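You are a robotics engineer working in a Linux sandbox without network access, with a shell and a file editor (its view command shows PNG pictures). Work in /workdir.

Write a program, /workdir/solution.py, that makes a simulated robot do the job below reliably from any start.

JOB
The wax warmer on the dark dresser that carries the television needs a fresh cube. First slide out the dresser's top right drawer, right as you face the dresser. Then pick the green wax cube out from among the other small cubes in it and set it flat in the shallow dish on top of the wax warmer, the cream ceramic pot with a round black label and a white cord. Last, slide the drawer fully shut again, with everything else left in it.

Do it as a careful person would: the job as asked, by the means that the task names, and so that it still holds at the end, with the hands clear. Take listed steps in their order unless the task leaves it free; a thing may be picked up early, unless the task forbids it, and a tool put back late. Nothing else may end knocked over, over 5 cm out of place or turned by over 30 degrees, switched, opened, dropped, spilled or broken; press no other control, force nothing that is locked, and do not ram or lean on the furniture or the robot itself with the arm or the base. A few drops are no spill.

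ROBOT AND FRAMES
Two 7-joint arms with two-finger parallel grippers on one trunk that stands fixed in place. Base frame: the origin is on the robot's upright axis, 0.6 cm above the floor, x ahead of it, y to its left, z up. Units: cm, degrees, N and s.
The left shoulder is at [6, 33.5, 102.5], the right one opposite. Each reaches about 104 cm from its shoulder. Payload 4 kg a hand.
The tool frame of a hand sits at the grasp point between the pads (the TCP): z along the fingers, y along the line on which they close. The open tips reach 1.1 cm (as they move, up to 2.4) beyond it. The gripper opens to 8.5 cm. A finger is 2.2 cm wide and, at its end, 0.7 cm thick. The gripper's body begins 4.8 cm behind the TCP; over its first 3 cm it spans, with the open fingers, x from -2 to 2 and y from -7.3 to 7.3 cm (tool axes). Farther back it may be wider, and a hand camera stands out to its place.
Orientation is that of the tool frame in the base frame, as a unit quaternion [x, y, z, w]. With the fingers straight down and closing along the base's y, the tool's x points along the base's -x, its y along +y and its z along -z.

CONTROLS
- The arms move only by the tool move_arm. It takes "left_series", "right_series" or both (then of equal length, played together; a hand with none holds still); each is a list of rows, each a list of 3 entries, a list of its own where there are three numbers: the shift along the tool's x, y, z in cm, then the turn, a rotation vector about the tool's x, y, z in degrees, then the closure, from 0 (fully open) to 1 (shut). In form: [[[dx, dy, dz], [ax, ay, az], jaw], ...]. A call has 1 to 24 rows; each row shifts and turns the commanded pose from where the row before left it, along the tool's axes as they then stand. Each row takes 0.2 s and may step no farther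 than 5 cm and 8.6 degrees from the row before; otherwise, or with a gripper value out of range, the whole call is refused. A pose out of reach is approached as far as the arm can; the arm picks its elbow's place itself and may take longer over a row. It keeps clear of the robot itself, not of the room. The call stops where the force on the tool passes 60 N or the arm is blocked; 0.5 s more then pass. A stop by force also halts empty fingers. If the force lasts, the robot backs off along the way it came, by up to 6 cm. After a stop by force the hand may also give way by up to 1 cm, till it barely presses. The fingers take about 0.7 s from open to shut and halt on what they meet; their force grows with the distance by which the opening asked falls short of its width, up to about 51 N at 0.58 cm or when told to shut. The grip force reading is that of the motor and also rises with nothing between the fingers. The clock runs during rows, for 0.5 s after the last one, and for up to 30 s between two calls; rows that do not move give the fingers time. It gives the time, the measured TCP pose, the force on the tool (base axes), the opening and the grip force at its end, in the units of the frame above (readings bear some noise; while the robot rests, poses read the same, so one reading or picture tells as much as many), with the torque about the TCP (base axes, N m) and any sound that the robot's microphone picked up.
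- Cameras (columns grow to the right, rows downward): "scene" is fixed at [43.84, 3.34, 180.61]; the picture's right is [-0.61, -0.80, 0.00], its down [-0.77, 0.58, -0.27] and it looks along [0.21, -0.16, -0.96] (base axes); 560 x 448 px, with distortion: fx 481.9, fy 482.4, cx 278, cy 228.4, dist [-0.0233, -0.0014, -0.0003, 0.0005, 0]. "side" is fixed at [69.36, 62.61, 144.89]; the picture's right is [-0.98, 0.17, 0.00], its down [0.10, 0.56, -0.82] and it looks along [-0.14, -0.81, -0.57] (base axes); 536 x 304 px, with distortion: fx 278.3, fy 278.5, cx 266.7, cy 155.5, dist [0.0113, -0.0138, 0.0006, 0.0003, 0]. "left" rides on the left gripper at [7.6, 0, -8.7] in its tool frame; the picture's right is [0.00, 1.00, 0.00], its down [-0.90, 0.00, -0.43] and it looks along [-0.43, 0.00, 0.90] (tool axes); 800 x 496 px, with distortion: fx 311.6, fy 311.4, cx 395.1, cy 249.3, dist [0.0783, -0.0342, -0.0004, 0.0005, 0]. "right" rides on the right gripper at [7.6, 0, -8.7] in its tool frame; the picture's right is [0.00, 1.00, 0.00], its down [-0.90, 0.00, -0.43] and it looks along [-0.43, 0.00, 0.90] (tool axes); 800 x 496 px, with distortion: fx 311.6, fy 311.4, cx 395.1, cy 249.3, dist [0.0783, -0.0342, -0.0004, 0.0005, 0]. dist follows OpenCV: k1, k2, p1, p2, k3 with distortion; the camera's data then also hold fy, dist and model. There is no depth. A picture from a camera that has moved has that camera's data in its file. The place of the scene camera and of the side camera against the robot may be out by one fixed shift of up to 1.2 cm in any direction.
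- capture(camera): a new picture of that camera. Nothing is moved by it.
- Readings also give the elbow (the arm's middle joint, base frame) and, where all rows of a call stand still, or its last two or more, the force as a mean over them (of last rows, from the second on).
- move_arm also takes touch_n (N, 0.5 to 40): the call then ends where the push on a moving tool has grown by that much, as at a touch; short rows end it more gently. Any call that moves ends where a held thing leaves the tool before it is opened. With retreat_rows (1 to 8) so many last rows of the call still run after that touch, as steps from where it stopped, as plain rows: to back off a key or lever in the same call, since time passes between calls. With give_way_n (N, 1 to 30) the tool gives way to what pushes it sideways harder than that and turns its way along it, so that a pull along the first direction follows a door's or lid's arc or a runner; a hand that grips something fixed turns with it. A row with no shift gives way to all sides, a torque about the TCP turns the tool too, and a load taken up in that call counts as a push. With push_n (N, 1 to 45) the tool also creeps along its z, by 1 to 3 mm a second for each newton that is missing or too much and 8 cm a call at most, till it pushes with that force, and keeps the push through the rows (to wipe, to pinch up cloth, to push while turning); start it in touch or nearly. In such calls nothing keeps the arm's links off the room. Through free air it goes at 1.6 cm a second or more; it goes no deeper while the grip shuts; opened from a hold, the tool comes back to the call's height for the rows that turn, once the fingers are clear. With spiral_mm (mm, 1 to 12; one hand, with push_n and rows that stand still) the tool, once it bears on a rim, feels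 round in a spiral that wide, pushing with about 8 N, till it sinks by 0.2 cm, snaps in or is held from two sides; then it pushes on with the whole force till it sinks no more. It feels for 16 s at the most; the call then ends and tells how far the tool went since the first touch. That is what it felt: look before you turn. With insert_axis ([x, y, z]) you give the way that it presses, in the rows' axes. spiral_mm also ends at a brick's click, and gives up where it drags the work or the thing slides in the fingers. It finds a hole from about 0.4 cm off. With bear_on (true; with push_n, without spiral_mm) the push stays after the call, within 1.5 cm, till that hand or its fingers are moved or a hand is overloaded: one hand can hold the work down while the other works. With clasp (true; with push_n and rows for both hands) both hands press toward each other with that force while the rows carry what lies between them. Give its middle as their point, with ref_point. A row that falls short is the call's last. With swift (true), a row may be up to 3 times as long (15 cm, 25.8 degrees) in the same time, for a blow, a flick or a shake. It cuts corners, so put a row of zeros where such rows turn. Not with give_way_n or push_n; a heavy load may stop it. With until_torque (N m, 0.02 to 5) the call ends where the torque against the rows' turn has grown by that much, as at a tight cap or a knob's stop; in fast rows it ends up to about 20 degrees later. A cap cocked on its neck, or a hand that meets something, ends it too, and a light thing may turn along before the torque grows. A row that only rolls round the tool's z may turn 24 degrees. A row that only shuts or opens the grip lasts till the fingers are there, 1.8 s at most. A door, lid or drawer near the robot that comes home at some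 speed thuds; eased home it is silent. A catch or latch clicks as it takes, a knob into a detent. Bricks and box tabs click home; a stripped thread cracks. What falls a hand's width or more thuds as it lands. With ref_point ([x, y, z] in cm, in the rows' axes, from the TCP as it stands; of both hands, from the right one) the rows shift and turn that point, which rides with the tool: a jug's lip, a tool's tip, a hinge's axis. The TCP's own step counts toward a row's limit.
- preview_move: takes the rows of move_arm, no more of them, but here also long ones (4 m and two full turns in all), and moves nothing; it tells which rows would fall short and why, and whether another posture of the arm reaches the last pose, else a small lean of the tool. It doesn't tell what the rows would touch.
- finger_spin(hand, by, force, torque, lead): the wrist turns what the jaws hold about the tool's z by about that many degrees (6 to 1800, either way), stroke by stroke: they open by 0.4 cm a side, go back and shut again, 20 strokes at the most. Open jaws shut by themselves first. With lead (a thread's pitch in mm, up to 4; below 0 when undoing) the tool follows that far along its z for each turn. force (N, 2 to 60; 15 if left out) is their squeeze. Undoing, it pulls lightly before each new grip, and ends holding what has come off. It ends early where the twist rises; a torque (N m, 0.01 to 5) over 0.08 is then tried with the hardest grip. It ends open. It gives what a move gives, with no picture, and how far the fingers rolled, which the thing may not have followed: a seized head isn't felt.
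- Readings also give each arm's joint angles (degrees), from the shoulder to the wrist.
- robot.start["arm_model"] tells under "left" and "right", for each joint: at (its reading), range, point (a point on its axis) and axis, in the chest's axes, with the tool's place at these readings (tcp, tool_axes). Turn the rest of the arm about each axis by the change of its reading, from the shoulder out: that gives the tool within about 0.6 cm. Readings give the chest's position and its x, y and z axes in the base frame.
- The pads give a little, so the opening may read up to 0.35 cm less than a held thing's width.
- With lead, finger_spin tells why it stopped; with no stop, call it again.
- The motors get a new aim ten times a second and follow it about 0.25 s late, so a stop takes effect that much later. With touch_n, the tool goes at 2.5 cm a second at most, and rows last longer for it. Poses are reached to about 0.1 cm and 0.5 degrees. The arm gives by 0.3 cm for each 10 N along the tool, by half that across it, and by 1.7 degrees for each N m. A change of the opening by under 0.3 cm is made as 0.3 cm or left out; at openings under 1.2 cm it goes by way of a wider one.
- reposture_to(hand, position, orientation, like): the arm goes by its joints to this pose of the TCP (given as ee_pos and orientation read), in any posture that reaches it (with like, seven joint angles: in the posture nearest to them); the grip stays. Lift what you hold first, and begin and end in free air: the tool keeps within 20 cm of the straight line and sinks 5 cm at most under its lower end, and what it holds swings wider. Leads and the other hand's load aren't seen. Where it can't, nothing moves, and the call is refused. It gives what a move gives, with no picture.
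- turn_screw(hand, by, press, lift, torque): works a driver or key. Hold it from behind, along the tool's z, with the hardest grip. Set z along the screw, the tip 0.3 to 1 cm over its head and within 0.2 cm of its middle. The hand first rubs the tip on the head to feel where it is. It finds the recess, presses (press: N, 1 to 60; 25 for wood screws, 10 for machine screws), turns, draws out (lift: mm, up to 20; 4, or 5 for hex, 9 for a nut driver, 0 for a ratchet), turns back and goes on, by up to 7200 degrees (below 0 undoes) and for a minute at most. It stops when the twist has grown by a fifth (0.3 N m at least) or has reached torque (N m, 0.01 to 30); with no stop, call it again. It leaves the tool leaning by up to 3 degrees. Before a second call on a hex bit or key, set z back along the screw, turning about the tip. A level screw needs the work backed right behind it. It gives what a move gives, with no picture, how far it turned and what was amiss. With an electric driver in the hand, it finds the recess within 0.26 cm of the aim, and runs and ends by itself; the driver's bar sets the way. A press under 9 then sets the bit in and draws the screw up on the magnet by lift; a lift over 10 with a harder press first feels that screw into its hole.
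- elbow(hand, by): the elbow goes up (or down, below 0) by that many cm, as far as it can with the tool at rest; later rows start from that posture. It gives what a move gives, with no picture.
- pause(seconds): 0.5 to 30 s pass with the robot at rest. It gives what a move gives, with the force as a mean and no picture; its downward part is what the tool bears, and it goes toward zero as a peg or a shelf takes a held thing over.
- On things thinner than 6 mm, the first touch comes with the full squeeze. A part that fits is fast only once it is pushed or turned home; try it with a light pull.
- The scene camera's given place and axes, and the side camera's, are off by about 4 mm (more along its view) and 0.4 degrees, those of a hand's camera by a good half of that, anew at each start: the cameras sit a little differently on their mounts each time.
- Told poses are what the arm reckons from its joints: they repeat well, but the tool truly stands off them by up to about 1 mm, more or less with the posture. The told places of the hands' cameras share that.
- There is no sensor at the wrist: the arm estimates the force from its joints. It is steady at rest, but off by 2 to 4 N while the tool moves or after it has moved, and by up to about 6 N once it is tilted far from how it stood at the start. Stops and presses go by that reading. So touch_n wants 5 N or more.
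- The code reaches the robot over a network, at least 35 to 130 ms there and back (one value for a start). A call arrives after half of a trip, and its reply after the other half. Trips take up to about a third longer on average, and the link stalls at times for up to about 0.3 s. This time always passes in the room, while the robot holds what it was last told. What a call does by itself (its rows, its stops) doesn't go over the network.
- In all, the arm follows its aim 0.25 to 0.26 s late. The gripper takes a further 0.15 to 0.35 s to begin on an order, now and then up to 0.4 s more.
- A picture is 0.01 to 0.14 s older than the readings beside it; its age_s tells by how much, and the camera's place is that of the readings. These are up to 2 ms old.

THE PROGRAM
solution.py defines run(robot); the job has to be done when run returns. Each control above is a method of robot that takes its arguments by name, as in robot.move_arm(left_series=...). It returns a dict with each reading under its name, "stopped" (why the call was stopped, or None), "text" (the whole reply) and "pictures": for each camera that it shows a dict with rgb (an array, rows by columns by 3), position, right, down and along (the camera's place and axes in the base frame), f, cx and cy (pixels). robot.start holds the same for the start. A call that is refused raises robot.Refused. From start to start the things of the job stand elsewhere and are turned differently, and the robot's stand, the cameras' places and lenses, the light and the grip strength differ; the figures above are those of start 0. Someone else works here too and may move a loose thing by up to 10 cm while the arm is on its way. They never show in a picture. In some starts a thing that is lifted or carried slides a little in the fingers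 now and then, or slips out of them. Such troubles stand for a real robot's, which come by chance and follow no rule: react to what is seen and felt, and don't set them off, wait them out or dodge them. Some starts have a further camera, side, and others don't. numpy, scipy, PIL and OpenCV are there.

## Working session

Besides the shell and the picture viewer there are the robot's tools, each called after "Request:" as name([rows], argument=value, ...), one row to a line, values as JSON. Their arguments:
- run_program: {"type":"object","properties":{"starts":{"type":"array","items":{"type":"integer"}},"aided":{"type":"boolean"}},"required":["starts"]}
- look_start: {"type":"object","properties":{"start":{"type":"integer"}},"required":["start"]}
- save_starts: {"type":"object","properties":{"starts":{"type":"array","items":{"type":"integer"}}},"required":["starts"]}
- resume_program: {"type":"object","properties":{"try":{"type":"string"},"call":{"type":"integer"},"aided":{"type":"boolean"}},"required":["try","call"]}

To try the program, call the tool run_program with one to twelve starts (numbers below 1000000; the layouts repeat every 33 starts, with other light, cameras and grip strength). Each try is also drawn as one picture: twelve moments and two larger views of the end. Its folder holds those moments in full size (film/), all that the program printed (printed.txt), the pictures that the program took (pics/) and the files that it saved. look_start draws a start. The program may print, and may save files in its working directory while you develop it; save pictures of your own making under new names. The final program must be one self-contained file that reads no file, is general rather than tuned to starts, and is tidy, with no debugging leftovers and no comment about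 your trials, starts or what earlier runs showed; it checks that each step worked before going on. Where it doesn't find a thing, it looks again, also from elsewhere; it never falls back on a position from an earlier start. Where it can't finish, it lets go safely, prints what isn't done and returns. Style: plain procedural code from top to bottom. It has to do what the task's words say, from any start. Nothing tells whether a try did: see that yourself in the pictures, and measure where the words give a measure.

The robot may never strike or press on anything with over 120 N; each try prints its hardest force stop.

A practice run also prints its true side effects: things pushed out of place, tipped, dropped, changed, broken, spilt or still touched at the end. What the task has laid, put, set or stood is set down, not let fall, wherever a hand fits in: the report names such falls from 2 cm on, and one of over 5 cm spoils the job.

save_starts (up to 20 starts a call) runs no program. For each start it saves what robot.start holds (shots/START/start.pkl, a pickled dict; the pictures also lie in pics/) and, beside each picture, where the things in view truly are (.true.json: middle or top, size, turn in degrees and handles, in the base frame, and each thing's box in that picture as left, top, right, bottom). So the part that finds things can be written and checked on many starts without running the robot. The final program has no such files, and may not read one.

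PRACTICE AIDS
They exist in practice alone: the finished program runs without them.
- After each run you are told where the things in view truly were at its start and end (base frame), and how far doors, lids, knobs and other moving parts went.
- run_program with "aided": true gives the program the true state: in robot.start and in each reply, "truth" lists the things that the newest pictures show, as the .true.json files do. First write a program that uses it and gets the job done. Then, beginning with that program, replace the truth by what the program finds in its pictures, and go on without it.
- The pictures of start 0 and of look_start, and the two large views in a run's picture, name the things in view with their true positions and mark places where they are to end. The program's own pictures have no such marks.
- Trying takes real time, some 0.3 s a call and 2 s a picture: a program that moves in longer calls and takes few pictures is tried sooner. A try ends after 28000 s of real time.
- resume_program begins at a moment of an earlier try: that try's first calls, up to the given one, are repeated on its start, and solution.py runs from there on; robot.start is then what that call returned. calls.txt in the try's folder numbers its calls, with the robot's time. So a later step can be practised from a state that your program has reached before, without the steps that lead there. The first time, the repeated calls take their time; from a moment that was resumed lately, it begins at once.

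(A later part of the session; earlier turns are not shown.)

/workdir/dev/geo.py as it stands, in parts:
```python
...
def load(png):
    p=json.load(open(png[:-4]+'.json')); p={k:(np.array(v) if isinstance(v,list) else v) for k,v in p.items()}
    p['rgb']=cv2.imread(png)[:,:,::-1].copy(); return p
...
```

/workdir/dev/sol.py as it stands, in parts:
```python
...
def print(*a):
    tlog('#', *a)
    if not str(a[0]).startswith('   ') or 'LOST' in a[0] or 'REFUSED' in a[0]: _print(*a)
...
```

Request:
run_program(starts=[45,46,47,48,49,50,51,52,53,54,55,56])

```text
start 45: the program ran to its end; ended at 183 s after 90 calls; force stops 0; side effects: none; picture: runs/022_start45/film.png
truly, at the start (base frame, cm): top right dresser drawer middle [95.1, -1.0, 65.2], slid to 0.0 (shut 0.0, open 28.9); wax warmer dish top [71.1, -21.0, 100.3], turned -118.0 degrees; wax warmer middle [69.9, -23.2, 95.2], turned -118.0 degrees; wax warmer switch middle [72.0, -15.1, 92.2], turned to -12.0 degrees (shut -12.0, open 12.0)
truly, at the end (base frame, cm): top right dresser drawer middle [95.1, -1.0, 65.2], slid to 0.0 (shut 0.0, open 28.9); wax cube middle [71.1, -21.5, 101.2], turned 70.0 degrees; wax warmer dish top [71.1, -21.0, 100.3], turned -118.0 degrees; trinket dish middle [116.7, 39.3, 89.1], turned -130.0 degrees
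truly, parts that move: top right dresser drawer slides from 0 (shut) to 289 (open) mm: 0 at the start, 0 to 288.6 on the way, 0 at the end; wax warmer switch turns from -12 (shut) to 12 (open) degrees: -12 at the start, -12 to -12 on the way, -12 at the end; middle right dresser drawer slides from 0 (shut) to 289 (open) mm: 0 at the start, 0 to 0 on the way, 0 at the end; television power button slides from 0 (shut) to 2 (open) mm: -0 at the start, -0 to -0 on the way, -0 at the end
CUBE [11.63  5.92 -6.53] 32   
PLAN right True 1.8 camside 32 -25 [ 90.     0.     0.24   0.     0.     0.86 -11.45 -25.  ]
CUBE [ 31.14 -11.88  35.21] 20   [-0.    0.14  1.11]
The green cube lies in the dish.
The drawer is shut.

start 46: the program ran to its end; ended at 238 s after 114 calls; force stops 0; side effects: none; picture: runs/022_start46/film.png
truly, at the start (base frame, cm): top right dresser drawer middle [88.2, -10.4, 66.7], slid to 0.0 (shut 0.0, open 28.9); wax warmer dish top [61.6, -26.9, 101.9], turned -126.0 degrees; wax warmer middle [60.2, -28.9, 96.7], turned -126.0 degrees; wax warmer switch middle [63.3, -21.1, 93.7], turned to -12.0 degrees (shut -12.0, open 12.0)
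truly, at the end (base frame, cm): top right dresser drawer middle [88.2, -10.4, 66.7], slid to -0.0 (shut 0.0, open 28.9); wax cube middle [61.4, -26.7, 102.8], turned -40.0 degrees; wax warmer dish top [61.6, -26.9, 101.9], turned -126.0 degrees; wax warmer middle [60.2, -28.9, 96.7], turned -126.0 degrees; trinket dish middle [115.1, 26.6, 90.6], turned -138.0 degrees; wax warmer switch middle [63.3, -21.1, 93.7], turned to -12.0 degrees (shut -12.0, open 12.0)
truly, parts that move: top right dresser drawer slides from 0 (shut) to 289 (open) mm: 0 at the start, 0 to 288.6 on the way, -0 at the end; wax warmer switch turns from -12 (shut) to 12 (open) degrees: -12 at the start, -12 to -12 on the way, -12 at the end; television power button slides from 0 (shut) to 2 (open) mm: -0 at the start, -0 to -0 on the way, -0 at the end; middle right dresser drawer slides from 0 (shut) to 289 (open) mm: 0 at the start, 0 to 0 on the way, 0 at the end
CUBE [11.04  9.89 -6.55] 38   
PLAN right True 8.1 camside 38 0 [180.    -0.6    5.02   0.53   0.83   1.03 -29.58   0.  ]
   LOST 1 [10.48  9.44  7.29] stopped in row 4 (right hand): the held thing left the tool; the commanded pose is now the measured one
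Looking again: the cube slipped out
CUBE [11.16  9.89 -6.55] 37   
PLAN right True 8.1 camside 37 0 [ 90.    -0.6    4.9    0.54   0.9    1.15 -29.09   0.  ]
CUBE [ 30.69 -11.11  35.26] 8   [-0.08  0.79  1.16]
The green cube lies in the dish.
The drawer is shut.

start 47: the program ran to its end; ended at 199 s after 93 calls; force stops 0; side effects: none; picture: runs/022_start47/film.png
truly, at the start (base frame, cm): top right dresser drawer middle [86.0, 0.7, 65.7], slid to 3.81 (shut 0.0, open 28.9); wax warmer dish top [63.3, -20.2, 100.9], turned -122.0 degrees; wax warmer middle [62.0, -22.3, 95.7], turned -122.0 degrees; wax warmer switch middle [64.7, -14.4, 92.7], turned to -12.0 degrees (shut -12.0, open 12.0)
truly, at the end (base frame, cm): top right dresser drawer middle [88.7, -2.0, 65.7], slid to 0.0 (shut 0.0, open 28.9); wax cube middle [63.8, -21.4, 101.7], turned 70.0 degrees; wax warmer dish top [63.3, -20.2, 100.9], turned -122.0 degrees; cased model car middle [95.5, 5.0, 61.6], turned -134.0 degrees; cased model car middle [104.6, 14.3, 61.6], turned -134.0 degrees; trinket dish middle [113.1, 36.7, 89.6], turned -134.0 degrees; wax warmer middle [62.0, -22.3, 95.7], turned -122.0 degrees; cased model car middle [86.5, -4.3, 61.6], turned -134.0 degrees
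truly, parts that move: top right dresser drawer slides from 0 (shut) to 289 (open) mm: 38.1 at the start, -0 to 288.6 on the way, 0 at the end; wax warmer switch turns from -12 (shut) to 12 (open) degrees: -12 at the start, -12 to -12 on the way, -12 at the end; middle right dresser drawer slides from 0 (shut) to 289 (open) mm: 0 at the start, 0 to 0 on the way, 0 at the end; television power button slides from 0 (shut) to 2 (open) mm: -0 at the start, -0 to -0 on the way, -0 at the end
CUBE [23.42 18.87 -6.56] 19   
PLAN right True 9.3 camside -161 -15 [270.     0.6    4.7    0.27   1.32   1.79 185.38 -15.  ]
CUBE [ 31.38 -12.49  36.08] 24   [-0.02  0.36  1.98]
The green cube lies in the dish.
The drawer is shut.

start 48: the program ran to its end; ended at 204 s after 94 calls; force stops 0; side effects: none; picture: runs/022_start48/film.png
truly, at the start (base frame, cm): top right dresser drawer middle [90.5, -16.7, 65.1], slid to 0.0 (shut 0.0, open 28.9); wax warmer dish top [63.8, -33.0, 100.3], turned -126.0 degrees; wax warmer middle [62.4, -35.0, 95.1], turned -126.0 degrees; wax warmer switch middle [65.6, -27.2, 92.1], turned to -12.0 degrees (shut -12.0, open 12.0)
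truly, at the end (base frame, cm): top right dresser drawer middle [90.5, -16.7, 65.1], slid to -0.0 (shut 0.0, open 28.9); wax cube middle [63.9, -33.1, 101.2], turned 50.0 degrees; wax warmer dish top [63.8, -33.0, 100.3], turned -126.0 degrees; wax warmer middle [62.4, -35.0, 95.1], turned -126.0 degrees; wax warmer switch middle [65.6, -27.2, 92.1], turned to -12.0 degrees (shut -12.0, open 12.0)
truly, parts that move: top right dresser drawer slides from 0 (shut) to 289 (open) mm: 0 at the start, 0 to 288.6 on the way, -0 at the end; wax warmer switch turns from -12 (shut) to 12 (open) degrees: -12 at the start, -12 to -12 on the way, -12 at the end; television power button slides from 0 (shut) to 2 (open) mm: -0 at the start, -0 to -0 on the way, -0 at the end; middle right dresser drawer slides from 0 (shut) to 289 (open) mm: 0 at the start, 0 to 0 on the way, 0 at the end
CUBE [31.51 16.02 -6.51] -6   
PLAN right True 12.8 camside -96 -35 [  0.     0.     7.89   0.43   1.03   2.55 105.17 -35.  ]
CUBE [ 30.35 -11.24  35.52] 8   [-0.11  0.58  1.42]
The green cube lies in the dish.
The drawer is shut.

start 49: the program ran to its end; ended at 270 s after 126 calls; force stops 0; side effects: none; picture: runs/022_start49/film.png
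truly, at the start (base frame, cm): top right dresser drawer middle [86.0, 0.8, 66.0], slid to 5.58 (shut 0.0, open 28.9); wax warmer dish top [65.1, -21.7, 101.1], turned -121.0 degrees; wax warmer middle [63.8, -23.9, 96.0], turned -121.0 degrees; wax warmer switch middle [66.2, -15.9, 93.0], turned to -12.0 degrees (shut -12.0, open 12.0)
truly, at the end (base frame, cm): top right dresser drawer middle [90.0, -3.0, 66.0], slid to -0.0 (shut 0.0, open 28.9); wax cube middle [65.6, -22.3, 102.1], turned 71.0 degrees; wax warmer dish top [65.1, -21.7, 101.1], turned -121.0 degrees; trinket dish middle [113.6, 36.2, 89.9], turned -133.0 degrees; wax warmer middle [63.8, -23.9, 96.0], turned -121.0 degrees
truly, parts that move: top right dresser drawer slides from 0 (shut) to 289 (open) mm: 55.8 at the start, -0 to 288.6 on the way, -0 at the end; wax warmer switch turns from -12 (shut) to 12 (open) degrees: -12 at the start, -12 to -12 on the way, -12 at the end; middle right dresser drawer slides from 0 (shut) to 289 (open) mm: 0 at the start, 0 to 0 on the way, 0 at the end; television power button slides from 0 (shut) to 2 (open) mm: -0 at the start, -0 to -0 on the way, -0 at the end
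CUBE [11.24 19.64 -6.47] -37   
PLAN right True 8.0 camside 143 -20 [ 180.      0.6     3.53    0.45    1.4     1.46 -120.64  -20.  ]
   LOST 1 [11.93 18.62 15.15] stopped in row 8 (right hand): the held thing left the tool; the commanded pose is now the measured one
Looking again: the cube slipped out
CUBE [11.45 19.27 -6.48] -36   
PLAN right True 6.8 camside 144 -20 [ 270.      0.6     2.      0.77    1.72    1.46 -121.02  -20.  ]
CUBE [ 31.24 -11.52  35.63] 22   [-0.17  0.01  1.53]
The green cube lies in the dish.
The drawer is shut.

start 50: the program ran to its end; ended at 234 s after 116 calls; force stops 0; side effects: none; picture: runs/022_start50/film.png
truly, at the start (base frame, cm): top right dresser drawer middle [84.4, -4.1, 66.6], slid to 3.56 (shut 0.0, open 28.9); wax cube middle [63.8, -17.4, 61.1], turned -44.0 degrees; wax warmer dish top [60.6, -23.7, 101.8], turned -125.0 degrees; wax warmer middle [59.2, -25.7, 96.6], turned -125.0 degrees; wax warmer switch middle [62.2, -17.9, 93.6], turned to -12.0 degrees (shut -12.0, open 12.0)
truly, at the end (base frame, cm): top right dresser drawer middle [86.8, -6.7, 66.6], slid to -0.0 (shut 0.0, open 28.9); wax cube middle [60.8, -24.2, 102.7], turned -100.0 degrees; wax warmer dish top [60.6, -23.7, 101.8], turned -125.0 degrees; trinket dish middle [113.0, 30.9, 90.6], turned -137.0 degrees
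truly, parts that move: top right dresser drawer slides from 0 (shut) to 289 (open) mm: 35.6 at the start, -0 to 288.6 on the way, -0 at the end; wax warmer switch turns from -12 (shut) to 12 (open) degrees: -12 at the start, -12 to -12 on the way, -12 at the end; middle right dresser drawer slides from 0 (shut) to 289 (open) mm: 0 at the start, 0 to 0 on the way, 0 at the end; television power button slides from 0 (shut) to 2 (open) mm: -0 at the start, -0 to -0 on the way, -0 at the end
CUBE [23.93 16.16 -6.57] 4   
PLAN right True 1.7 camside -176 -10 [  0.     0.     0.42   0.11   0.16   1.01 -57.39 -10.  ]
   LOST 0 [24.17 16.02  0.4 ] stopped in row 3 (right hand): the held thing left the tool; the commanded pose is now the measured one
Looking again: the cube slipped out
CUBE [24.14 16.12 -6.57] 4   
PLAN right True 2.2 camside -176 -10 [270.     0.     0.82   0.12   0.18   1.13 -56.8  -10.  ]
CUBE [ 30.91 -12.08  35.01] 36   [ 0.06 -0.12  0.91]
The green cube lies in the dish.
The drawer is shut.

start 51: the program ran to its end; ended at 181 s after 90 calls; force stops 0; side effects: none; picture: runs/022_start51/film.png
truly, at the start (base frame, cm): top right dresser drawer middle [93.0, -7.1, 65.6], slid to 0.0 (shut 0.0, open 28.9); wax warmer dish top [66.5, -23.7, 100.8], turned -126.0 degrees; wax warmer middle [65.1, -25.8, 95.6], turned -126.0 degrees; wax warmer switch middle [68.2, -18.0, 92.6], turned to -12.0 degrees (shut -12.0, open 12.0)
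truly, at the end (base frame, cm): top right dresser drawer middle [93.0, -7.1, 65.6], slid to -0.0 (shut 0.0, open 28.9); wax cube middle [66.8, -23.9, 101.7], turned 140.0 degrees; wax warmer dish top [66.5, -23.7, 100.8], turned -126.0 degrees; wax warmer middle [65.1, -25.8, 95.6], turned -126.0 degrees
truly, parts that move: top right dresser drawer slides from 0 (shut) to 289 (open) mm: 0 at the start, 0 to 288.6 on the way, -0 at the end; wax warmer switch turns from -12 (shut) to 12 (open) degrees: -12 at the start, -12 to -12 on the way, -12 at the end; middle right dresser drawer slides from 0 (shut) to 289 (open) mm: 0 at the start, 0 to 0 on the way, 0 at the end; television power button slides from 0 (shut) to 2 (open) mm: -0 at the start, -0 to -0 on the way, -0 at the end
CUBE [30.25  8.64 -6.5 ] 33   
PLAN right True 7.2 camside -57 -30 [ 90.     0.6    2.9    0.31   0.53   1.6   64.43 -30.  ]
CUBE [ 30.51 -12.03  34.61] 7   [ 0.08 -0.61  0.51]
The green cube lies in the dish.
The drawer is shut.

start 52: the program ran to its end; ended at 209 s after 96 calls; force stops 0; side effects: none; picture: runs/022_start52/film.png
truly, at the start (base frame, cm): top right dresser drawer middle [89.1, -1.0, 66.8], slid to 0.0 (shut 0.0, open 28.9); wax warmer dish top [63.8, -19.3, 102.0], turned -122.0 degrees; wax warmer middle [62.4, -21.4, 96.8], turned -122.0 degrees; wax warmer switch middle [65.1, -13.4, 93.8], turned to -12.0 degrees (shut -12.0, open 12.0)
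truly, at the end (base frame, cm): top right dresser drawer middle [89.1, -1.0, 66.8], slid to -0.0 (shut 0.0, open 28.9); wax cube middle [64.0, -19.3, 102.9], turned 44.0 degrees; wax warmer dish top [63.8, -19.3, 102.0], turned -122.0 degrees; wax warmer middle [62.4, -21.4, 96.8], turned -122.0 degrees
truly, parts that move: top right dresser drawer slides from 0 (shut) to 289 (open) mm: 0 at the start, 0 to 288.1 on the way, -0 at the end; wax warmer switch turns from -12 (shut) to 12 (open) degrees: -12 at the start, -12 to -12 on the way, -12 at the end; middle right dresser drawer slides from 0 (shut) to 289 (open) mm: 0 at the start, 0 to 0 on the way, 0 at the end; television power button slides from 0 (shut) to 2 (open) mm: -0 at the start, -0 to -0 on the way, -0 at the end
CUBE [27.35 18.78 -6.58] 11   
PLAN right True 28.9 camside -139 -20 [300.     0.    16.57   0.36   1.32   2.53 163.55 -20.  ]
CUBE [ 30.44 -11.51  34.88] -2   [-0.01 -0.26  0.78]
The green cube lies in the dish.
The drawer is shut.

start 53: the program ran to its end; ended at 192 s after 92 calls; force stops 0; side effects: none; picture: runs/022_start53/film.png
truly, at the start (base frame, cm): top right dresser drawer middle [88.3, -6.3, 66.3], slid to 4.23 (shut 0.0, open 28.9); wax cube middle [81.1, -13.7, 60.9], turned 142.0 degrees; wax warmer dish top [64.0, -25.2, 101.5], turned -128.0 degrees; wax warmer middle [62.5, -27.1, 96.3], turned -128.0 degrees; wax warmer switch middle [65.9, -19.5, 93.3], turned to -12.0 degrees (shut -12.0, open 12.0); jar candle middle [74.3, -33.5, 95.0], turned -140.0 degrees
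truly, at the end (base frame, cm): top right dresser drawer middle [91.1, -9.5, 66.3], slid to -0.0 (shut 0.0, open 28.9); wax cube middle [63.3, -25.1, 102.5], turned 140.0 degrees; wax warmer dish top [64.0, -25.2, 101.5], turned -128.0 degrees; wax warmer middle [62.5, -27.1, 96.3], turned -128.0 degrees
truly, parts that move: top right dresser drawer slides from 0 (shut) to 289 (open) mm: 42.3 at the start, -0 to 287.6 on the way, -0 at the end; wax warmer switch turns from -12 (shut) to 12 (open) degrees: -12 at the start, -12 to -12 on the way, -12 at the end; middle right dresser drawer slides from 0 (shut) to 289 (open) mm: 0 at the start, 0 to 0 on the way, 0 at the end; television power button slides from 0 (shut) to 2 (open) mm: -0 at the start, -0 to -0 on the way, -0 at the end
CUBE [10.4  10.79 -6.52] 16   
PLAN right True 7.9 camside 16 -5 [180.    -0.6    6.06   0.04   0.28   0.36  -6.04  -5.  ]
CUBE [ 31.19 -10.55  35.38] 8   [-0.17  1.04  1.28]
The green cube lies in the dish.
The drawer is shut.

start 54: the program ran to its end; ended at 184 s after 91 calls; force stops 0; side effects: none; picture: runs/022_start54/film.png
truly, at the start (base frame, cm): top right dresser drawer middle [86.7, 9.4, 66.7], slid to 4.26 (shut 0.0, open 28.9); wax warmer dish top [66.2, -13.6, 101.9], turned -117.0 degrees; wax warmer middle [65.1, -15.8, 96.7], turned -117.0 degrees; wax warmer switch middle [67.0, -7.7, 93.7], turned to -12.0 degrees (shut -12.0, open 12.0)
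truly, at the end (base frame, cm): top right dresser drawer middle [90.0, 6.7, 66.7], slid to 0.0 (shut 0.0, open 28.9); wax cube middle [67.0, -14.3, 102.8], turned 70.0 degrees; wax warmer dish top [66.2, -13.6, 101.9], turned -117.0 degrees; trinket dish middle [111.0, 47.3, 90.5], turned -129.0 degrees
truly, parts that move: top right dresser drawer slides from 0 (shut) to 289 (open) mm: 42.6 at the start, -0 to 288.6 on the way, 0 at the end; wax warmer switch turns from -12 (shut) to 12 (open) degrees: -12 at the start, -12 to -12 on the way, -12 at the end; middle right dresser drawer slides from 0 (shut) to 289 (open) mm: 0 at the start, 0 to 0 on the way, 0 at the end; television power button slides from 0 (shut) to 2 (open) mm: -0 at the start, -0 to -0 on the way, -0 at the end
CUBE [27.45 13.04 -6.55] -34   
PLAN right True 8.1 camside -124 -10 [  0.     0.6    3.91   0.6    1.21   1.63 143.67 -10.  ]
CUBE [ 30.49 -11.69  36.04] 19   [0.15 0.08 1.94]
The green cube lies in the dish.
The drawer is shut.

start 55: the program ran to its end; ended at 199 s after 94 calls; force stops 0; side effects: none; picture: runs/022_start55/film.png
truly, at the start (base frame, cm): top right dresser drawer middle [88.9, -10.6, 65.7], slid to 2.65 (shut 0.0, open 28.9); wax cube middle [71.0, -32.2, 60.1], turned -59.0 degrees; wax warmer dish top [64.0, -28.8, 100.8], turned -127.0 degrees; wax warmer middle [62.5, -30.8, 95.7], turned -127.0 degrees; wax warmer switch middle [65.7, -23.1, 92.7], turned to -12.0 degrees (shut -12.0, open 12.0); television power button middle [76.7, -29.7, 99.8], slid to -0.0 (shut 0.0, open 0.2)
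truly, at the end (base frame, cm): top right dresser drawer middle [90.7, -12.6, 65.7], slid to -0.0 (shut 0.0, open 28.9); wax cube middle [65.3, -29.9, 101.7], turned -33.0 degrees; wax warmer dish top [64.0, -28.8, 100.8], turned -127.0 degrees; wax warmer middle [62.5, -30.8, 95.7], turned -127.0 degrees; wax warmer switch middle [65.7, -23.1, 92.7], turned to -12.0 degrees (shut -12.0, open 12.0)
truly, parts that move: top right dresser drawer slides from 0 (shut) to 289 (open) mm: 26.5 at the start, -0 to 288.6 on the way, -0 at the end; wax warmer switch turns from -12 (shut) to 12 (open) degrees: -12 at the start, -12 to -12 on the way, -12 at the end; television power button slides from 0 (shut) to 2 (open) mm: -0 at the start, -0 to -0 on the way, -0 at the end; middle right dresser drawer slides from 0 (shut) to 289 (open) mm: 0 at the start, 0 to 0 on the way, 0 at the end
CUBE [27.67  7.07 -6.49] -12   
PLAN right True 12.5 camside 138 30 [240.     0.     1.98   0.02   0.02   1.52  50.78  30.  ]
CUBE [ 30.28 -12.94  35.77] 16   [-0.02 -1.4   1.67]
The green cube lies in the dish.
The drawer is shut.

start 56: the program ran to its end; ended at 180 s after 91 calls; force stops 0; side effects: none; picture: runs/022_start56/film.png
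truly, at the start (base frame, cm): top right dresser drawer middle [92.4, -13.6, 65.9], slid to 0.0 (shut 0.0, open 28.9); wax warmer dish top [65.5, -29.5, 101.0], turned -127.0 degrees; wax warmer middle [64.0, -31.5, 95.9], turned -127.0 degrees; wax warmer switch middle [67.4, -23.8, 92.9], turned to -12.0 degrees (shut -12.0, open 12.0)
truly, at the end (base frame, cm): top right dresser drawer middle [92.4, -13.6, 65.9], slid to -0.0 (shut 0.0, open 28.9); wax cube middle [65.6, -29.8, 101.9], turned 140.0 degrees; wax warmer dish top [65.5, -29.5, 101.0], turned -127.0 degrees; wax warmer middle [64.0, -31.5, 95.9], turned -127.0 degrees
truly, parts that move: top right dresser drawer slides from 0 (shut) to 289 (open) mm: 0 at the start, 0 to 288.6 on the way, -0 at the end; wax warmer switch turns from -12 (shut) to 12 (open) degrees: -12 at the start, -12 to -12 on the way, -12 at the end; middle right dresser drawer slides from 0 (shut) to 289 (open) mm: 0 at the start, 0 to 0 on the way, 0 at the end; television power button slides from 0 (shut) to 2 (open) mm: -0 at the start, -0 to -0 on the way, -0 at the end
CUBE [16.68  7.84 -6.57] 28   
PLAN right True 0.6 camside 28 -15 [ 90.     0.     0.05   0.     0.     0.33 -18.38 -15.  ]
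CUBE [ 30.61 -11.58  35.29] 9   [-0.34  0.24  1.19]
The green cube lies in the dish.
The drawer is shut.
```

```bash
cd /workdir/dev; cat p_sab.py sab.py; for r in ../runs/016_* ../runs/017_*; do echo $r; grep -h 'CUBE\|PLAN\|SAB\|Not\|Looking' $r/printed.txt | cut -c1-110; done | head -90; python3 - <<'E'
import glob,json,collections
c=collections.Counter()
for f in glob.glob('/workdir/shots/*/pics/*.true.json')+glob.glob('/workdir/shots/*/*.true.json'):
    d=json.load(open(f))
    for t in (d if isinstance(d,list) else d.get('things',[])):
        if t['name']=='wax cube': c[round(t.get('tilt',0))]+=1
print(c, len(glob.glob('/workdir/shots/*')))
E
```

```text
_choose, _glide, SAB = choose_plan, glide, {}
def choose_plan(robot, room, hand, cube, maps, warmer, failed):
    if SAB: return _choose(robot, room, hand, cube, maps, warmer, failed)
    mode = SAB['mode'] = min(MODES, key=lambda m: np.linalg.norm(np.array(robot.start['left_ee_pos']) - m[0]))[1]
    print('MODE', mode)
    fake = dict(cube, upright=True)
    if mode == 'upfloor': return plan_carry(room, hand, fake, maps, warmer, [], free_place(room, cube, maps))
    if mode == 'updish': return plan_carry(room, hand, fake, maps, warmer, [])
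    if mode == 'top': return plan_carry(room, hand, cube, maps, warmer, [], dict(free_place(room, cube, maps), centre=spot(room, 16, -5, TOP_HEIGHT + 0.9)))
    SAB['drop'] = float(mode[4:])
    return _choose(robot, room, hand, cube, maps, warmer, failed)
def glide(robot, hand, *poses, **kw):
    if 'drop' in SAB and openings[hand] == 0 and kw.get('step') in (2.0, 0.33):
        SAB['drop'] -= 1
        if SAB['drop'] < 0:
            if SAB['drop'] > -0.99: _glide(robot, hand, (tcp(hand) + (1 + SAB['drop']) * (poses[0][0] - tcp(hand)), tool_axes(hand)))
            del SAB['drop']; set_opening(robot, hand, 4.0); set_opening(robot, hand, 0.0)
    return _glide(robot, hand, *poses, **kw)
import sys,pickle
M=[(list(pickle.load(open(f'/workdir/shots/{a.split(":")[0]}/start.pkl','rb'))['left_ee_pos']),a.split(':')[1]) for a in sys.argv[1:]]
open('/workdir/solution.py','w').write(open('sol.py').read()+open('p_sab.py').read()+'MODES=%r\n'%M)
../runs/016_start2
CUBE [21.01  8.   -6.53] 33  err [ 0.05 -0.04 -0.07] 1 tilt 0 
PLAN right True 8.6 camside -147 25 [270.     0.     1.16   0.07   0.81   5.94 156.26 -35.  ]
CUBE [ 30.83 -10.82  35.84] 9 upright err [0.03 0.16 0.2 ] 40 tilt 90 [-0.11  1.13  1.74]
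PLAN right True 6.7 camside 9 -35 [ 90.     0.     0.45   0.04   0.62   4.31 -59.71  25.  ]
CUBE [ 30.93 -12.14  35.34] 38  err [0.08 0.12 0.21] -2 tilt 0 [ 0.22 -0.13  1.24]
../runs/016_start23
CUBE [16.89  7.78 -6.54] 27  err [-0.08 -0.14  0.03] -1 tilt 0 
PLAN right True 9.6 camside 27 -20 [  90.      0.      1.91    0.      0.01    7.25 -197.9    40.  ]
CUBE [ 30.92 -10.98  35.88] 9 upright err [0.   0.24 0.45] 40 tilt 90 [-0.15  0.56  1.78]
PLAN right True 7.1 camside 9 -35 [ 90.     0.     0.43   0.     0.88   4.45 -59.28  25.  ]
CUBE [ 31.18 -11.4   35.43] 39  err [0.08 0.18 0.4 ] -0 tilt 0 [0.23 0.64 1.33]
../runs/016_start25
CUBE [16.02  6.56 -6.56] -7  err [-0.11  0.07  0.13] 2 tilt 0 
PLAN right False 17.7 camside -37 -20 [ 60.     0.     0.36   0.03   0.28   0.6  -23.3  -20.  ]
CUBE [18.05  8.2  -6.55] -31  err [-0.12  0.26  0.14] 1 tilt 0 
PLAN right True 1.0 camside -31 -10 [  0.     0.     0.4    0.     0.01   0.43  43.05 -10.  ]
CUBE [ 30.8  -11.68  34.52] 12  err [ 0.1  -0.11 -0.39] -0 tilt 0 [-0.03 -0.31  0.42]
../runs/016_start3
CUBE [12.08  9.7  -6.53] 2  err [0.09 0.1  0.43] 2 tilt 0 
PLAN right True 13.6 camside -178 20 [ 270.      0.      5.31    0.      0.86    6.97 -170.61  -40.  ]
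CUBE [ 30.37 -11.44  34.91] 12 upright err [ 0.09 -0.05 -0.13] -0 tilt 90 [-0.17  0.47  0.81]
PLAN right True 7.6 camside 12 -30 [ 90.     0.     1.35   0.1    0.47   4.81 -59.98  30.  ]
CUBE [ 30.71 -12.3   34.49] 40  err [ 0.03 -0.09 -0.16] -2 tilt 0 [ 0.52 -0.33  0.39]
../runs/016_start9
CUBE [17.22  8.97 -6.48] 24  err [-0.02  0.04 -0.02] 1 tilt 0 
PLAN right False 8.7 camside -156 25 [ 270.      0.      2.51    0.      0.8     4.69 -144.47  -35.  ]
CUBE [13.75  8.41 -6.09] -28 upright err [ 0.01 -0.05 -0.13] 3 tilt 90 
PLAN right True 7.0 camside -118 35 [270.     0.     0.05   0.26   0.74   4.85 137.17 -25.  ]
Looking again: the cube wasn't gripped
CUBE [ 7.44 10.36 -6.13] -44 upright err [ 0.14 -0.02 -0.17] -4 tilt 90 
PLAN left False 16.9 camside -44 -5 [ 0.    0.    0.94  0.    0.41  2.85 44.2  -5.  ]
CUBE [13.14  8.09 -6.07] -2 upright err [ 0.08 -0.02 -0.12] -1 tilt 90 
PLAN right True 8.7 camside -2 -10 [  0.     0.     0.16   0.     0.1    0.36  21.22 -10.  ]
CUBE [ 30.57 -12.22  35.68] 19 upright err [ 0.04 -0.01  0.04] -0 tilt 90 [-0.02 -0.2   1.58]
PLAN right True 8.9 camside 19 -15 [180.     0.     0.     0.42   0.42   0.21   0.08 -15.  ]
CUBE [ 30.62 -12.17  35.69] 19 upright err [ 0.02 -0.03  0.05] -1 tilt 90 [ 0.01 -0.14  1.59]
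PLAN right True 8.9 camside 19 -15 [  0.     0.     0.     0.42   0.42   0.21   0.68 -15.  ]
CUBE [ 30.69 -12.07  35.67] 19 upright err [ 0.03 -0.01  0.03] -0 tilt 90 [-0.25  0.07  1.57]
PLAN right True 8.9 camside -161 15 [ 0.    0.    0.    0.38  0.38  0.23  0.29 15.  ]
CUBE [ 31.04 -12.11  35.7 ] 18 upright err [ 0.02 -0.02  0.06] -1 tilt 90 [0.3  0.17 1.6 ]
PLAN right True 8.8 camside -162 15 [ 0.    0.    0.    0.37  0.37  0.22  1.   15.  ]
CUBE [ 30.85 -12.14  35.69] 19 upright err [0.03 0.04 0.05] -0 tilt 90 [ 0.16 -0.02  1.59]
Not done: setting the green cube in the dish; the cube doesn't come to lie flat in the dish
../runs/017_start17
CUBE [23.49 16.37 -6.55] 5  err [-0.45  0.03  0.25] 2 tilt 0 
PLAN right True 1.1 camside -175 -10 [  0.     0.     0.09   0.05   0.15   0.79 -57.64 -10.  ]
Looking again: the cube slipped out
CUBE [25.89 20.51 -6.57] -3  err [-0.06 -0.42  0.23] -1 tilt 180 
PLAN right True 22.7 camside -153 -25 [ 300.      0.      6.7     3.03    4.68    2.61 -160.    -25.  ]
CUBE [ 29.72 -12.8   34.32] -42  err [ 0.09 -0.19 -5.48] -4 tilt 177 [-0.57 -1.45  0.22]
../runs/017_start2
CUBE [20.98  7.94 -6.54] 32  err [ 0.03 -0.03  0.02] 0 tilt 0 
PLAN right True 1.3 camside 32 -10 [ 90.     0.     0.86   0.03   0.11   0.26  -3.09 -10.  ]
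Looking again: the cube slipped out
CUBE [20.81  9.56 -6.52] 33  err [-0.03 -0.04  0.03] 0 tilt 0 
PLAN right True 2.3 camside 33 -10 [ 90.    -0.6    0.62   0.02   0.11   0.27  -4.39 -10.  ]
CUBE [ 31.14 -10.98  35.29] 29  err [0.1  0.11 0.24] -1 tilt 0 [0.35 1.04 1.19]
../runs/017_start23
CUBE [16.92  7.67 -6.53] 27  err [-0.02 -0.15  0.06] -1 tilt 0 
PLAN right True 0.8 camside 27 -15 [ 90.     0.     0.14   0.     0.03   0.37 -17.75 -15.  ]
Looking again: the cube slipped out
CUBE [ 30.79 -11.46  35.25] 12  err [-0.12  0.22  0.24] 0 tilt 0 [0.01 0.48 1.15]
PLAN right True 0.8 camside 12 -15 [180.     0.     0.01   0.26   0.26   0.24  -2.3  -15.  ]
CUBE [ 30.67 -11.71  35.36] 9  err [0.07 0.23 0.35] -1 tilt 0 [-0.1   0.26  1.26]
../runs/017_start25
CUBE [16.    6.58 -6.56] -7  err [-0.11  0.09  0.14] 2 tilt 0 
PLAN right False 7.1 camside -7 -25 [ 90.    -0.6    0.62   0.     0.     4.61   6.88 -25.  ]
CUBE [15.85 -4.62 22.91] 1  err [-0.15  0.14  0.12] 1 tilt 0 
PLAN right True 2.2 camside -89 0 [ 0.    0.    0.35  0.96  1.19  0.64 21.11  0.  ]
CUBE [ 31.09 -11.64  34.48] 21  err [ 0.1  -0.18 -0.41] -1 tilt 0 [ 0.3  -0.2   0.38]
../runs/017_start5
CUBE [22.12  7.84 -6.55] 5  err [-0.22 -0.18 -0.08] -1 tilt 0 
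PLAN right True 1.2 camside 5 -15 [180.     0.     0.45   0.     0.07   0.46  18.53 -15.  ]
Looking again: the cube slipped out
CUBE [28.78 -7.63 35.87] 28  err [-0.28  0.09  0.73] 5 tilt 0 [-2.67  3.82  1.77]
PLAN right True 1.1 camside -152 20 [270.     0.     0.     0.16   0.16   0.5   -4.94  20.  ]
CUBE [ 30.83 -11.79  35.25] 25  err [ 0.24 -0.01  0.12] -0 tilt 0 [-0.66  0.13  1.15]
../runs/017_start9
CUBE [17.22  8.93 -6.49] 25  err [0.   0.05 0.04] 2 tilt 0 
PLAN right False 17.4 camside 25 -10 [180.     0.     0.01   0.     0.04   1.25 -55.07 -10.  ]
CUBE [13.09  7.98 -6.5 ] -27  err [ 0.06 -0.06  0.02] 2 tilt 0 
PLAN right True 1.4 camside -27 -15 [ 90.     0.     0.16   0.36   0.36   0.61  46.61 -15.  ]
Looking again: the cube wasn't gripped
CUBE [17.2   1.71 -6.5 ] -25  err [0.13 0.1  0.02] 2 tilt 0 
PLAN right True 24.5 camside -10 -35 [105.     0.    13.5    0.64   0.64   2.01  28.92 -35.  ]
CUBE [ 30.56 -12.1   35.09] 18  err [0.06 0.04 0.02] -2 tilt 0 [-0.07 -0.09  0.99]
Counter({0: 32}) 26
```

```bash
cd /workdir/dev; python3 sab.py 9:upfloor 25:upfloor 3:upfloor 12:upfloor 4:drop3.5 6:drop4.5 7:drop5.5 8:drop6.3; tail -1 ../solution.py | cut -c1-200
```

```text
MODES=[([32.67, 18.61, 122.04], 'upfloor'), ([43.95, 13.51, 112.22], 'upfloor'), ([35.8, 11.61, 121.76], 'upfloor'), ([35.05, 13.43, 115.85], 'upfloor'), ([32.06, 19.55, 123.36], 'drop3.5'), ([40.06, 
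```

Request:
run_program(starts=[9,25,3,12,4,6,7,8], aided=true)

```text
start 9: the program ran to its end; ended at 268 s after 127 calls; force stops 0; side effects: none; picture: runs/023_start9/film.png
truly, at the start (base frame, cm): top right dresser drawer middle [89.6, 0.1, 66.3], slid to 0.0 (shut 0.0, open 28.9); wax warmer dish top [65.9, -20.2, 101.4], turned -117.0 degrees; wax warmer middle [64.8, -22.4, 96.3], turned -117.0 degrees; wax warmer switch middle [66.7, -14.3, 93.3], turned to -12.0 degrees (shut -12.0, open 12.0); jar candle middle [77.5, -26.5, 94.8], turned -129.0 degrees
truly, at the end (base frame, cm): top right dresser drawer middle [89.6, 0.1, 66.3], slid to -0.0 (shut 0.0, open 28.9); wax cube middle [65.9, -20.6, 102.3], turned 70.0 degrees; wax warmer dish top [65.9, -20.2, 101.4], turned -117.0 degrees; wax warmer middle [64.8, -22.4, 96.3], turned -117.0 degrees
truly, parts that move: top right dresser drawer slides from 0 (shut) to 289 (open) mm: 0 at the start, 0 to 288.6 on the way, -0 at the end; wax warmer switch turns from -12 (shut) to 12 (open) degrees: -12 at the start, -12 to -12 on the way, -12 at the end; middle right dresser drawer slides from 0 (shut) to 289 (open) mm: 0 at the start, 0 to 0 on the way, 0 at the end; television power button slides from 0 (shut) to 2 (open) mm: -0 at the start, -0 to -0 on the way, -0 at the end
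CUBE [17.23  8.89 -6.48] 25  err [0.03 0.06 0.07] 1 tilt 0 
MODE upfloor
PLAN right False 8.4 camside -155 25 [ 270.      0.      2.26    0.      0.8     4.69 -144.52  -35.  ]
CUBE [13.89  8.48 -6.09] -29 upright err [ 0.07 -0.03 -0.04] 1 tilt 90 
PLAN right True 6.9 camside -119 35 [270.     0.     0.02   0.25   0.61   4.91 138.8  -25.  ]
CUBE [ 30.92 -12.04  34.99] 18  err [ 0.05 -0.04 -0.05] -1 tilt 0 [0.08 0.18 0.89]
The green cube lies in the dish.
The drawer is shut.

start 25: the program ran to its end; ended at 253 s after 123 calls; force stops 0; side effects: none; picture: runs/023_start25/film.png
truly, at the start (base frame, cm): top right dresser drawer middle [85.7, -11.7, 65.2], slid to 4.14 (shut 0.0, open 28.9); wax cube middle [76.2, -25.9, 59.6], turned 29.0 degrees; wax warmer dish top [60.6, -29.6, 100.4], turned -130.0 degrees; wax warmer middle [59.1, -31.5, 95.2], turned -130.0 degrees; wax warmer switch middle [62.7, -24.0, 92.2], turned to -12.0 degrees (shut -12.0, open 12.0)
truly, at the end (base frame, cm): top right dresser drawer middle [88.3, -15.0, 65.2], slid to -0.0 (shut 0.0, open 28.9); wax cube middle [60.4, -29.9, 101.2], turned 51.0 degrees; wax warmer dish top [60.6, -29.6, 100.4], turned -130.0 degrees; wax warmer middle [59.1, -31.5, 95.2], turned -130.0 degrees; trinket dish middle [117.7, 20.1, 89.1], turned -142.0 degrees; wax warmer switch middle [62.7, -24.0, 92.2], turned to -12.0 degrees (shut -12.0, open 12.0)
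truly, parts that move: top right dresser drawer slides from 0 (shut) to 289 (open) mm: 41.4 at the start, -0 to 288.4 on the way, -0 at the end; wax warmer switch turns from -12 (shut) to 12 (open) degrees: -12 at the start, -12 to -12 on the way, -12 at the end; television power button slides from 0 (shut) to 2 (open) mm: -0 at the start, -0 to -0 on the way, -0 at the end; middle right dresser drawer slides from 0 (shut) to 289 (open) mm: 0 at the start, 0 to 0 on the way, 0 at the end
CUBE [16.03  6.63 -6.56] -7  err [-0.12  0.11  0.11] 2 tilt 0 
MODE upfloor
PLAN right False 11.6 camside -7 -25 [  90.      0.      2.49    0.      0.51    7.86 -113.08   35.  ]
CUBE [17.65  8.29 -6.19] -27 upright err [ 0.19 -0.14  0.08] 3 tilt 90 
PLAN right True 7.0 camside -117 25 [270.     0.     0.05   0.3    0.64   5.65 129.13 -35.  ]
CUBE [ 31.2  -11.86  34.51] 12  err [ 0.13 -0.21 -0.42] -1 tilt 0 [ 0.39 -0.4   0.41]
The green cube lies in the dish.
The drawer is shut.

start 3: the program ran to its end; ended at 258 s after 124 calls; force stops 0; side effects: none; picture: runs/023_start3/film.png
truly, at the start (base frame, cm): top right dresser drawer middle [86.2, -13.4, 66.7], slid to 0.0 (shut 0.0, open 28.9); wax warmer dish top [58.7, -28.3, 101.9], turned -130.0 degrees; wax warmer middle [57.1, -30.2, 96.7], turned -130.0 degrees; wax warmer switch middle [60.8, -22.6, 93.7], turned to -12.0 degrees (shut -12.0, open 12.0); television power button middle [71.3, -29.8, 100.8], slid to -0.0 (shut 0.0, open 0.2); jar candle middle [68.8, -36.9, 95.2], turned -142.0 degrees
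truly, at the end (base frame, cm): top right dresser drawer middle [86.2, -13.4, 66.7], slid to -0.0 (shut 0.0, open 28.9); wax cube middle [58.7, -28.3, 102.8], turned 140.0 degrees; wax warmer dish top [58.7, -28.3, 101.9], turned -130.0 degrees; wax warmer middle [57.1, -30.2, 96.7], turned -130.0 degrees; trinket dish middle [115.4, 21.8, 90.7], turned -142.0 degrees; wax warmer switch middle [60.8, -22.6, 93.7], turned to -12.0 degrees (shut -12.0, open 12.0)
truly, parts that move: top right dresser drawer slides from 0 (shut) to 289 (open) mm: 0 at the start, 0 to 288.5 on the way, -0 at the end; wax warmer switch turns from -12 (shut) to 12 (open) degrees: -12 at the start, -12 to -12 on the way, -12 at the end; television power button slides from 0 (shut) to 2 (open) mm: -0 at the start, -0 to -0 on the way, -0 at the end; middle right dresser drawer slides from 0 (shut) to 289 (open) mm: 0 at the start, 0 to 0 on the way, 0 at the end
CUBE [12.05  9.64 -6.52] -1  err [0.07 0.1  0.41] -2 tilt 0 
MODE upfloor
PLAN right False 29.8 camside -91 -10 [  0.     0.    12.01   0.78   0.78   0.87  91.21 -10.  ]
CUBE [18.06  7.95 -6.49] -1  err [0.01 0.12 0.44] -1 tilt 0 
PLAN right True 0.5 camside -1 -10 [ 90.     0.     0.16   0.     0.01   0.18  12.99 -10.  ]
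CUBE [ 30.33 -12.14  34.53] 11  err [ 0.07 -0.06 -0.14] -1 tilt 0 [ 0.18 -0.22  0.43]
The green cube lies in the dish.
The drawer is shut.

start 12: the program ran to its end; ended at 248 s after 122 calls; force stops 0; side effects: none; picture: runs/023_start12/film.png
truly, at the start (base frame, cm): top right dresser drawer middle [95.1, -1.0, 65.2], slid to 0.0 (shut 0.0, open 28.9); wax warmer dish top [71.1, -21.0, 100.3], turned -118.0 degrees; wax warmer middle [69.9, -23.2, 95.2], turned -118.0 degrees
truly, at the end (base frame, cm): top right dresser drawer middle [95.1, -1.0, 65.2], slid to -0.0 (shut 0.0, open 28.9); wax cube middle [71.2, -21.1, 101.2], turned 160.0 degrees; wax warmer dish top [71.1, -21.0, 100.3], turned -118.0 degrees; trinket dish middle [116.7, 39.3, 89.1], turned -130.0 degrees
truly, parts that move: top right dresser drawer slides from 0 (shut) to 289 (open) mm: 0 at the start, 0 to 288.6 on the way, -0 at the end; wax warmer switch turns from -12 (shut) to 12 (open) degrees: -12 at the start, -12 to -12 on the way, -12 at the end; middle right dresser drawer slides from 0 (shut) to 289 (open) mm: 0 at the start, 0 to 0 on the way, 0 at the end; television power button slides from 0 (shut) to 2 (open) mm: -0 at the start, -0 to -0 on the way, -0 at the end
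CUBE [11.14  6.02 -6.52] 34  err [-0.26 -0.02 -0.06] 1 tilt 0 
MODE upfloor
PLAN right False 26.1 camside 4 -20 [150.     0.     0.29   0.29   0.46   0.88  56.25 -20.  ]
CUBE [15.48  8.09 -6.5 ] -6  err [-0.23  0.05 -0.04] 1 tilt 0 
PLAN right True 1.0 camside -6 -10 [ 90.     0.     0.2    0.     0.21   0.53  25.9  -10.  ]
CUBE [ 30.84 -11.98  34.87] 19  err [ 0.17 -0.23 -0.27] -1 tilt 0 [ 0.08 -0.31  0.77]
The green cube lies in the dish.
The drawer is shut.

start 4: the program ran to its end; ended at 351 s after 163 calls; force stops 0; side effects: none; picture: runs/023_start4/film.png
truly, at the start (base frame, cm): top right dresser drawer middle [87.1, 4.3, 66.1], slid to 2.67 (shut 0.0, open 28.9); wax cube middle [70.7, -17.3, 60.6], turned -51.0 degrees; wax warmer dish top [64.5, -16.8, 101.3], turned -120.0 degrees; wax warmer middle [63.3, -19.0, 96.1], turned -120.0 degrees; wax warmer switch middle [65.6, -10.9, 93.1], turned to -12.0 degrees (shut -12.0, open 12.0)
truly, at the end (base frame, cm): top right dresser drawer middle [89.0, 2.5, 66.1], slid to -0.0 (shut 0.0, open 28.9); wax cube middle [64.8, -16.8, 102.2], turned 160.0 degrees; wax warmer dish top [64.5, -16.8, 101.3], turned -120.0 degrees; trinket dish middle [111.7, 42.3, 90.0], turned -132.0 degrees
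truly, parts that move: top right dresser drawer slides from 0 (shut) to 289 (open) mm: 26.7 at the start, -0 to 287.7 on the way, -0 at the end; wax warmer switch turns from -12 (shut) to 12 (open) degrees: -12 at the start, -12 to -12 on the way, -12 at the end; middle right dresser drawer slides from 0 (shut) to 289 (open) mm: 0 at the start, 0 to 0 on the way, 0 at the end; television power button slides from 0 (shut) to 2 (open) mm: -0 at the start, -0 to -0 on the way, -0 at the end
CUBE [26.25  9.41 -6.55] -10  err [-0.23  0.1   0.39] -1 tilt 0 
MODE drop3.5
PLAN right True 5.7 camside -100 -10 [  0.     0.     2.63   1.58   1.75   1.24 121.58 -10.  ]
   LOST 2 [25.06 12.09 28.35] stopped in row 5 (right hand): the held thing left the tool; the commanded pose is now the measured one
Looking again: the cube slipped out
CUBE [25.38 12.42 -6.58] 21  err [-0.22  0.05  0.37] 6 tilt 0 
PLAN right True 1.2 camside -69 -10 [  0.     0.     0.04   0.     0.12   0.98  90.36 -10.  ]
   LOST 0 [24.96 12.51  0.48] None
Looking again: the cube slipped out
CUBE [25.27 12.37 -6.57] 15  err [-0.12  0.07  0.37] 1 tilt 0 
PLAN right True 1.3 camside -75 -10 [  0.     0.     0.     0.     0.12   1.03  97.26 -10.  ]
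Looking again: the cube wasn't gripped
CUBE [18.74 19.36 -6.57] 9  err [-0.17  0.07  0.38] -0 tilt 0 
PLAN right True 9.4 camside -171 -20 [ 270.      0.      3.31    2.58    3.81    1.84 -166.94  -20.  ]
Not done: setting the green cube in the dish; no clear way for the right arm
   REFUSED
   REFUSED
The drawer is shut.

start 6: the program ran to its end; ended at 233 s after 117 calls; force stops 0; side effects: none; picture: runs/023_start6/film.png
truly, at the start (base frame, cm): top right dresser drawer middle [86.9, -4.0, 66.0], slid to 0.0 (shut 0.0, open 28.9); wax warmer dish top [62.1, -23.0, 101.2], turned -120.0 degrees; wax warmer middle [60.9, -25.2, 96.0], turned -120.0 degrees; wax warmer switch middle [63.3, -17.1, 93.0], turned to -12.0 degrees (shut -12.0, open 12.0)
truly, at the end (base frame, cm): top right dresser drawer middle [86.9, -4.0, 66.0], slid to 0.0 (shut 0.0, open 28.9); wax cube middle [61.3, -22.7, 102.2], turned -20.0 degrees; wax warmer dish top [62.1, -23.0, 101.2], turned -120.0 degrees; wax warmer middle [60.9, -25.2, 96.0], turned -120.0 degrees
truly, parts that move: top right dresser drawer slides from 0 (shut) to 289 (open) mm: 0 at the start, 0 to 288.6 on the way, 0 at the end; wax warmer switch turns from -12 (shut) to 12 (open) degrees: -12 at the start, -12 to -12 on the way, -12 at the end; television power button slides from 0 (shut) to 2 (open) mm: -0 at the start, -0 to -0 on the way, -0 at the end; middle right dresser drawer slides from 0 (shut) to 289 (open) mm: 0 at the start, 0 to 0 on the way, 0 at the end
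CUBE [16.07  4.41 -6.49] -4  err [-0.07 -0.12  0.25] 0 tilt 0 
MODE drop4.5
PLAN right True 3.1 camside -4 -25 [ 90.     0.     1.61   0.     0.     0.81   6.84 -25.  ]
   LOST 4 [21.79 11.34 37.75] None
Looking again: the cube slipped out
CUBE [21.95 10.63 -6.5 ] 18  err [-0.02 -0.09  0.24] 0 tilt 0 
PLAN right True 1.7 camside 18 -5 [90.   -0.6   0.19  0.    0.1   0.18  4.9  -5.  ]
CUBE [ 31.1  -11.19  35.01] 21  err [0.12 0.06 0.15] -2 tilt 0 [0.2  0.86 0.91]
The green cube lies in the dish.
The drawer is shut.

start 7: the program ran to its end; ended at 238 s after 121 calls; force stops 0; side effects: none; picture: runs/023_start7/film.png
truly, at the start (base frame, cm): top right dresser drawer middle [85.2, -11.5, 65.0], slid to 3.54 (shut 0.0, open 28.9); wax warmer dish top [60.4, -29.7, 100.1], turned -128.0 degrees; wax warmer middle [58.9, -31.7, 95.0], turned -128.0 degrees; wax warmer switch middle [62.3, -24.1, 92.0], turned to -12.0 degrees (shut -12.0, open 12.0); television power button middle [73.0, -30.9, 99.1], slid to -0.0 (shut 0.0, open 0.2); jar candle middle [70.6, -38.1, 93.7], turned -140.0 degrees
truly, at the end (base frame, cm): top right dresser drawer middle [87.5, -14.2, 65.0], slid to 0.0 (shut 0.0, open 28.9); wax cube middle [60.2, -29.6, 101.1], turned -40.0 degrees; wax warmer dish top [60.4, -29.7, 100.1], turned -128.0 degrees; wax warmer middle [58.9, -31.7, 95.0], turned -128.0 degrees; cased model car middle [95.7, -8.8, 60.8], turned -140.0 degrees; wax warmer switch middle [62.3, -24.1, 92.0], turned to -12.0 degrees (shut -12.0, open 12.0); cased model car middle [85.7, -17.2, 60.8], turned -140.0 degrees
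truly, parts that move: top right dresser drawer slides from 0 (shut) to 289 (open) mm: 35.4 at the start, -0 to 288.6 on the way, 0 at the end; wax warmer switch turns from -12 (shut) to 12 (open) degrees: -12 at the start, -12 to -12 on the way, -12 at the end; television power button slides from 0 (shut) to 2 (open) mm: -0 at the start, -0 to -0 on the way, -0 at the end; middle right dresser drawer slides from 0 (shut) to 289 (open) mm: 0 at the start, 0 to 0 on the way, 0 at the end
CUBE [21.32 15.13 -6.51] 7  err [ 0.16 -0.47  0.03] 1 tilt 0 
MODE drop5.5
PLAN right True 1.0 camside -173 -5 [270.     0.     0.03   0.     0.01   0.94 -77.58  -5.  ]
   LOST 5 [23.69  4.04 41.46] None
Looking again: the cube slipped out
CUBE [24.09  7.62 -6.51] 26  err [0.24 0.35 0.03] 2 tilt 0 
PLAN right True 4.4 camside -64 -20 [  0.     0.6    1.81   0.     0.01   0.96  73.47 -20.  ]
CUBE [ 30.94 -10.28  36.23] 10  err [0.07 0.72 1.18] 0 tilt 0 [-0.3   1.77  2.13]
The green cube lies in the dish.
The drawer is shut.

start 8: the program ran to its end; ended at 416 s after 196 calls; force stops 0; side effects: none; picture: runs/023_start8/film.png
truly, at the start (base frame, cm): top right dresser drawer middle [92.1, 4.0, 65.0], slid to 2.56 (shut 0.0, open 28.9); wax warmer dish top [70.8, -18.4, 100.1], turned -116.0 degrees; wax warmer middle [69.7, -20.6, 95.0], turned -116.0 degrees; wax warmer switch middle [71.5, -12.4, 92.0], turned to -12.0 degrees (shut -12.0, open 12.0); jar candle middle [82.5, -24.5, 93.6], turned -128.0 degrees
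truly, at the end (base frame, cm): top right dresser drawer middle [94.1, 2.4, 65.0], slid to -0.0 (shut 0.0, open 28.9); wax cube middle [70.4, -18.5, 101.1], turned 49.0 degrees; wax warmer dish top [70.8, -18.4, 100.1], turned -116.0 degrees; trinket dish middle [114.3, 43.4, 88.9], turned -128.0 degrees
truly, parts that move: top right dresser drawer slides from 0 (shut) to 289 (open) mm: 25.6 at the start, -0 to 288.6 on the way, -0 at the end; wax warmer switch turns from -12 (shut) to 12 (open) degrees: -12 at the start, -12 to -12 on the way, -12 at the end; middle right dresser drawer slides from 0 (shut) to 289 (open) mm: 0 at the start, 0 to 0 on the way, 0 at the end; television power button slides from 0 (shut) to 2 (open) mm: -0 at the start, -0 to -0 on the way, -0 at the end
CUBE [25.09  8.48 -6.51] 35  err [ 0.15  0.08 -0.02] 0 tilt 0 
MODE drop6.3
PLAN right True 1.3 camside -55 -15 [  0.     0.     0.22   0.     0.03   0.82  73.53 -15.  ]
   LOST 6 [ 30.63 -11.38  41.06] None
Looking again: the cube slipped out
CUBE [25.73  7.37 -6.11] 24 upright err [ 0.16  0.1  -0.02] 1 tilt 90 
PLAN left True 20.1 camside 114 35 [180.     0.     0.32   0.     0.     2.46  64.09  35.  ]
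CUBE [ 30.32 -11.66  35.82] -1 upright err [-0.06  0.24  0.31] 0 tilt 90 [-0.31  0.07  1.72]
PLAN right True 10.2 camside -91 25 [270.     0.     1.59   0.01   1.41   6.47 109.74 -35.  ]
Looking again: the cube wasn't gripped
CUBE [ 26.72 -12.55  35.69] 1 upright err [0.23 0.22 0.19] 2 tilt 90 [-3.47 -1.41  1.59]
PLAN right True 11.4 camside -89 35 [270.     0.     2.96   0.     1.88   5.2   87.24 -30.  ]
CUBE [ 30.44 -11.41  35.26] -2  err [-0.11  0.11  0.16] 1 tilt 0 [-0.03  0.58  1.16]
The green cube lies in the dish.
The drawer is shut.
```

```bash
cd /workdir/dev; cp sol.py ../solution.py
```

```text
(no output)
```

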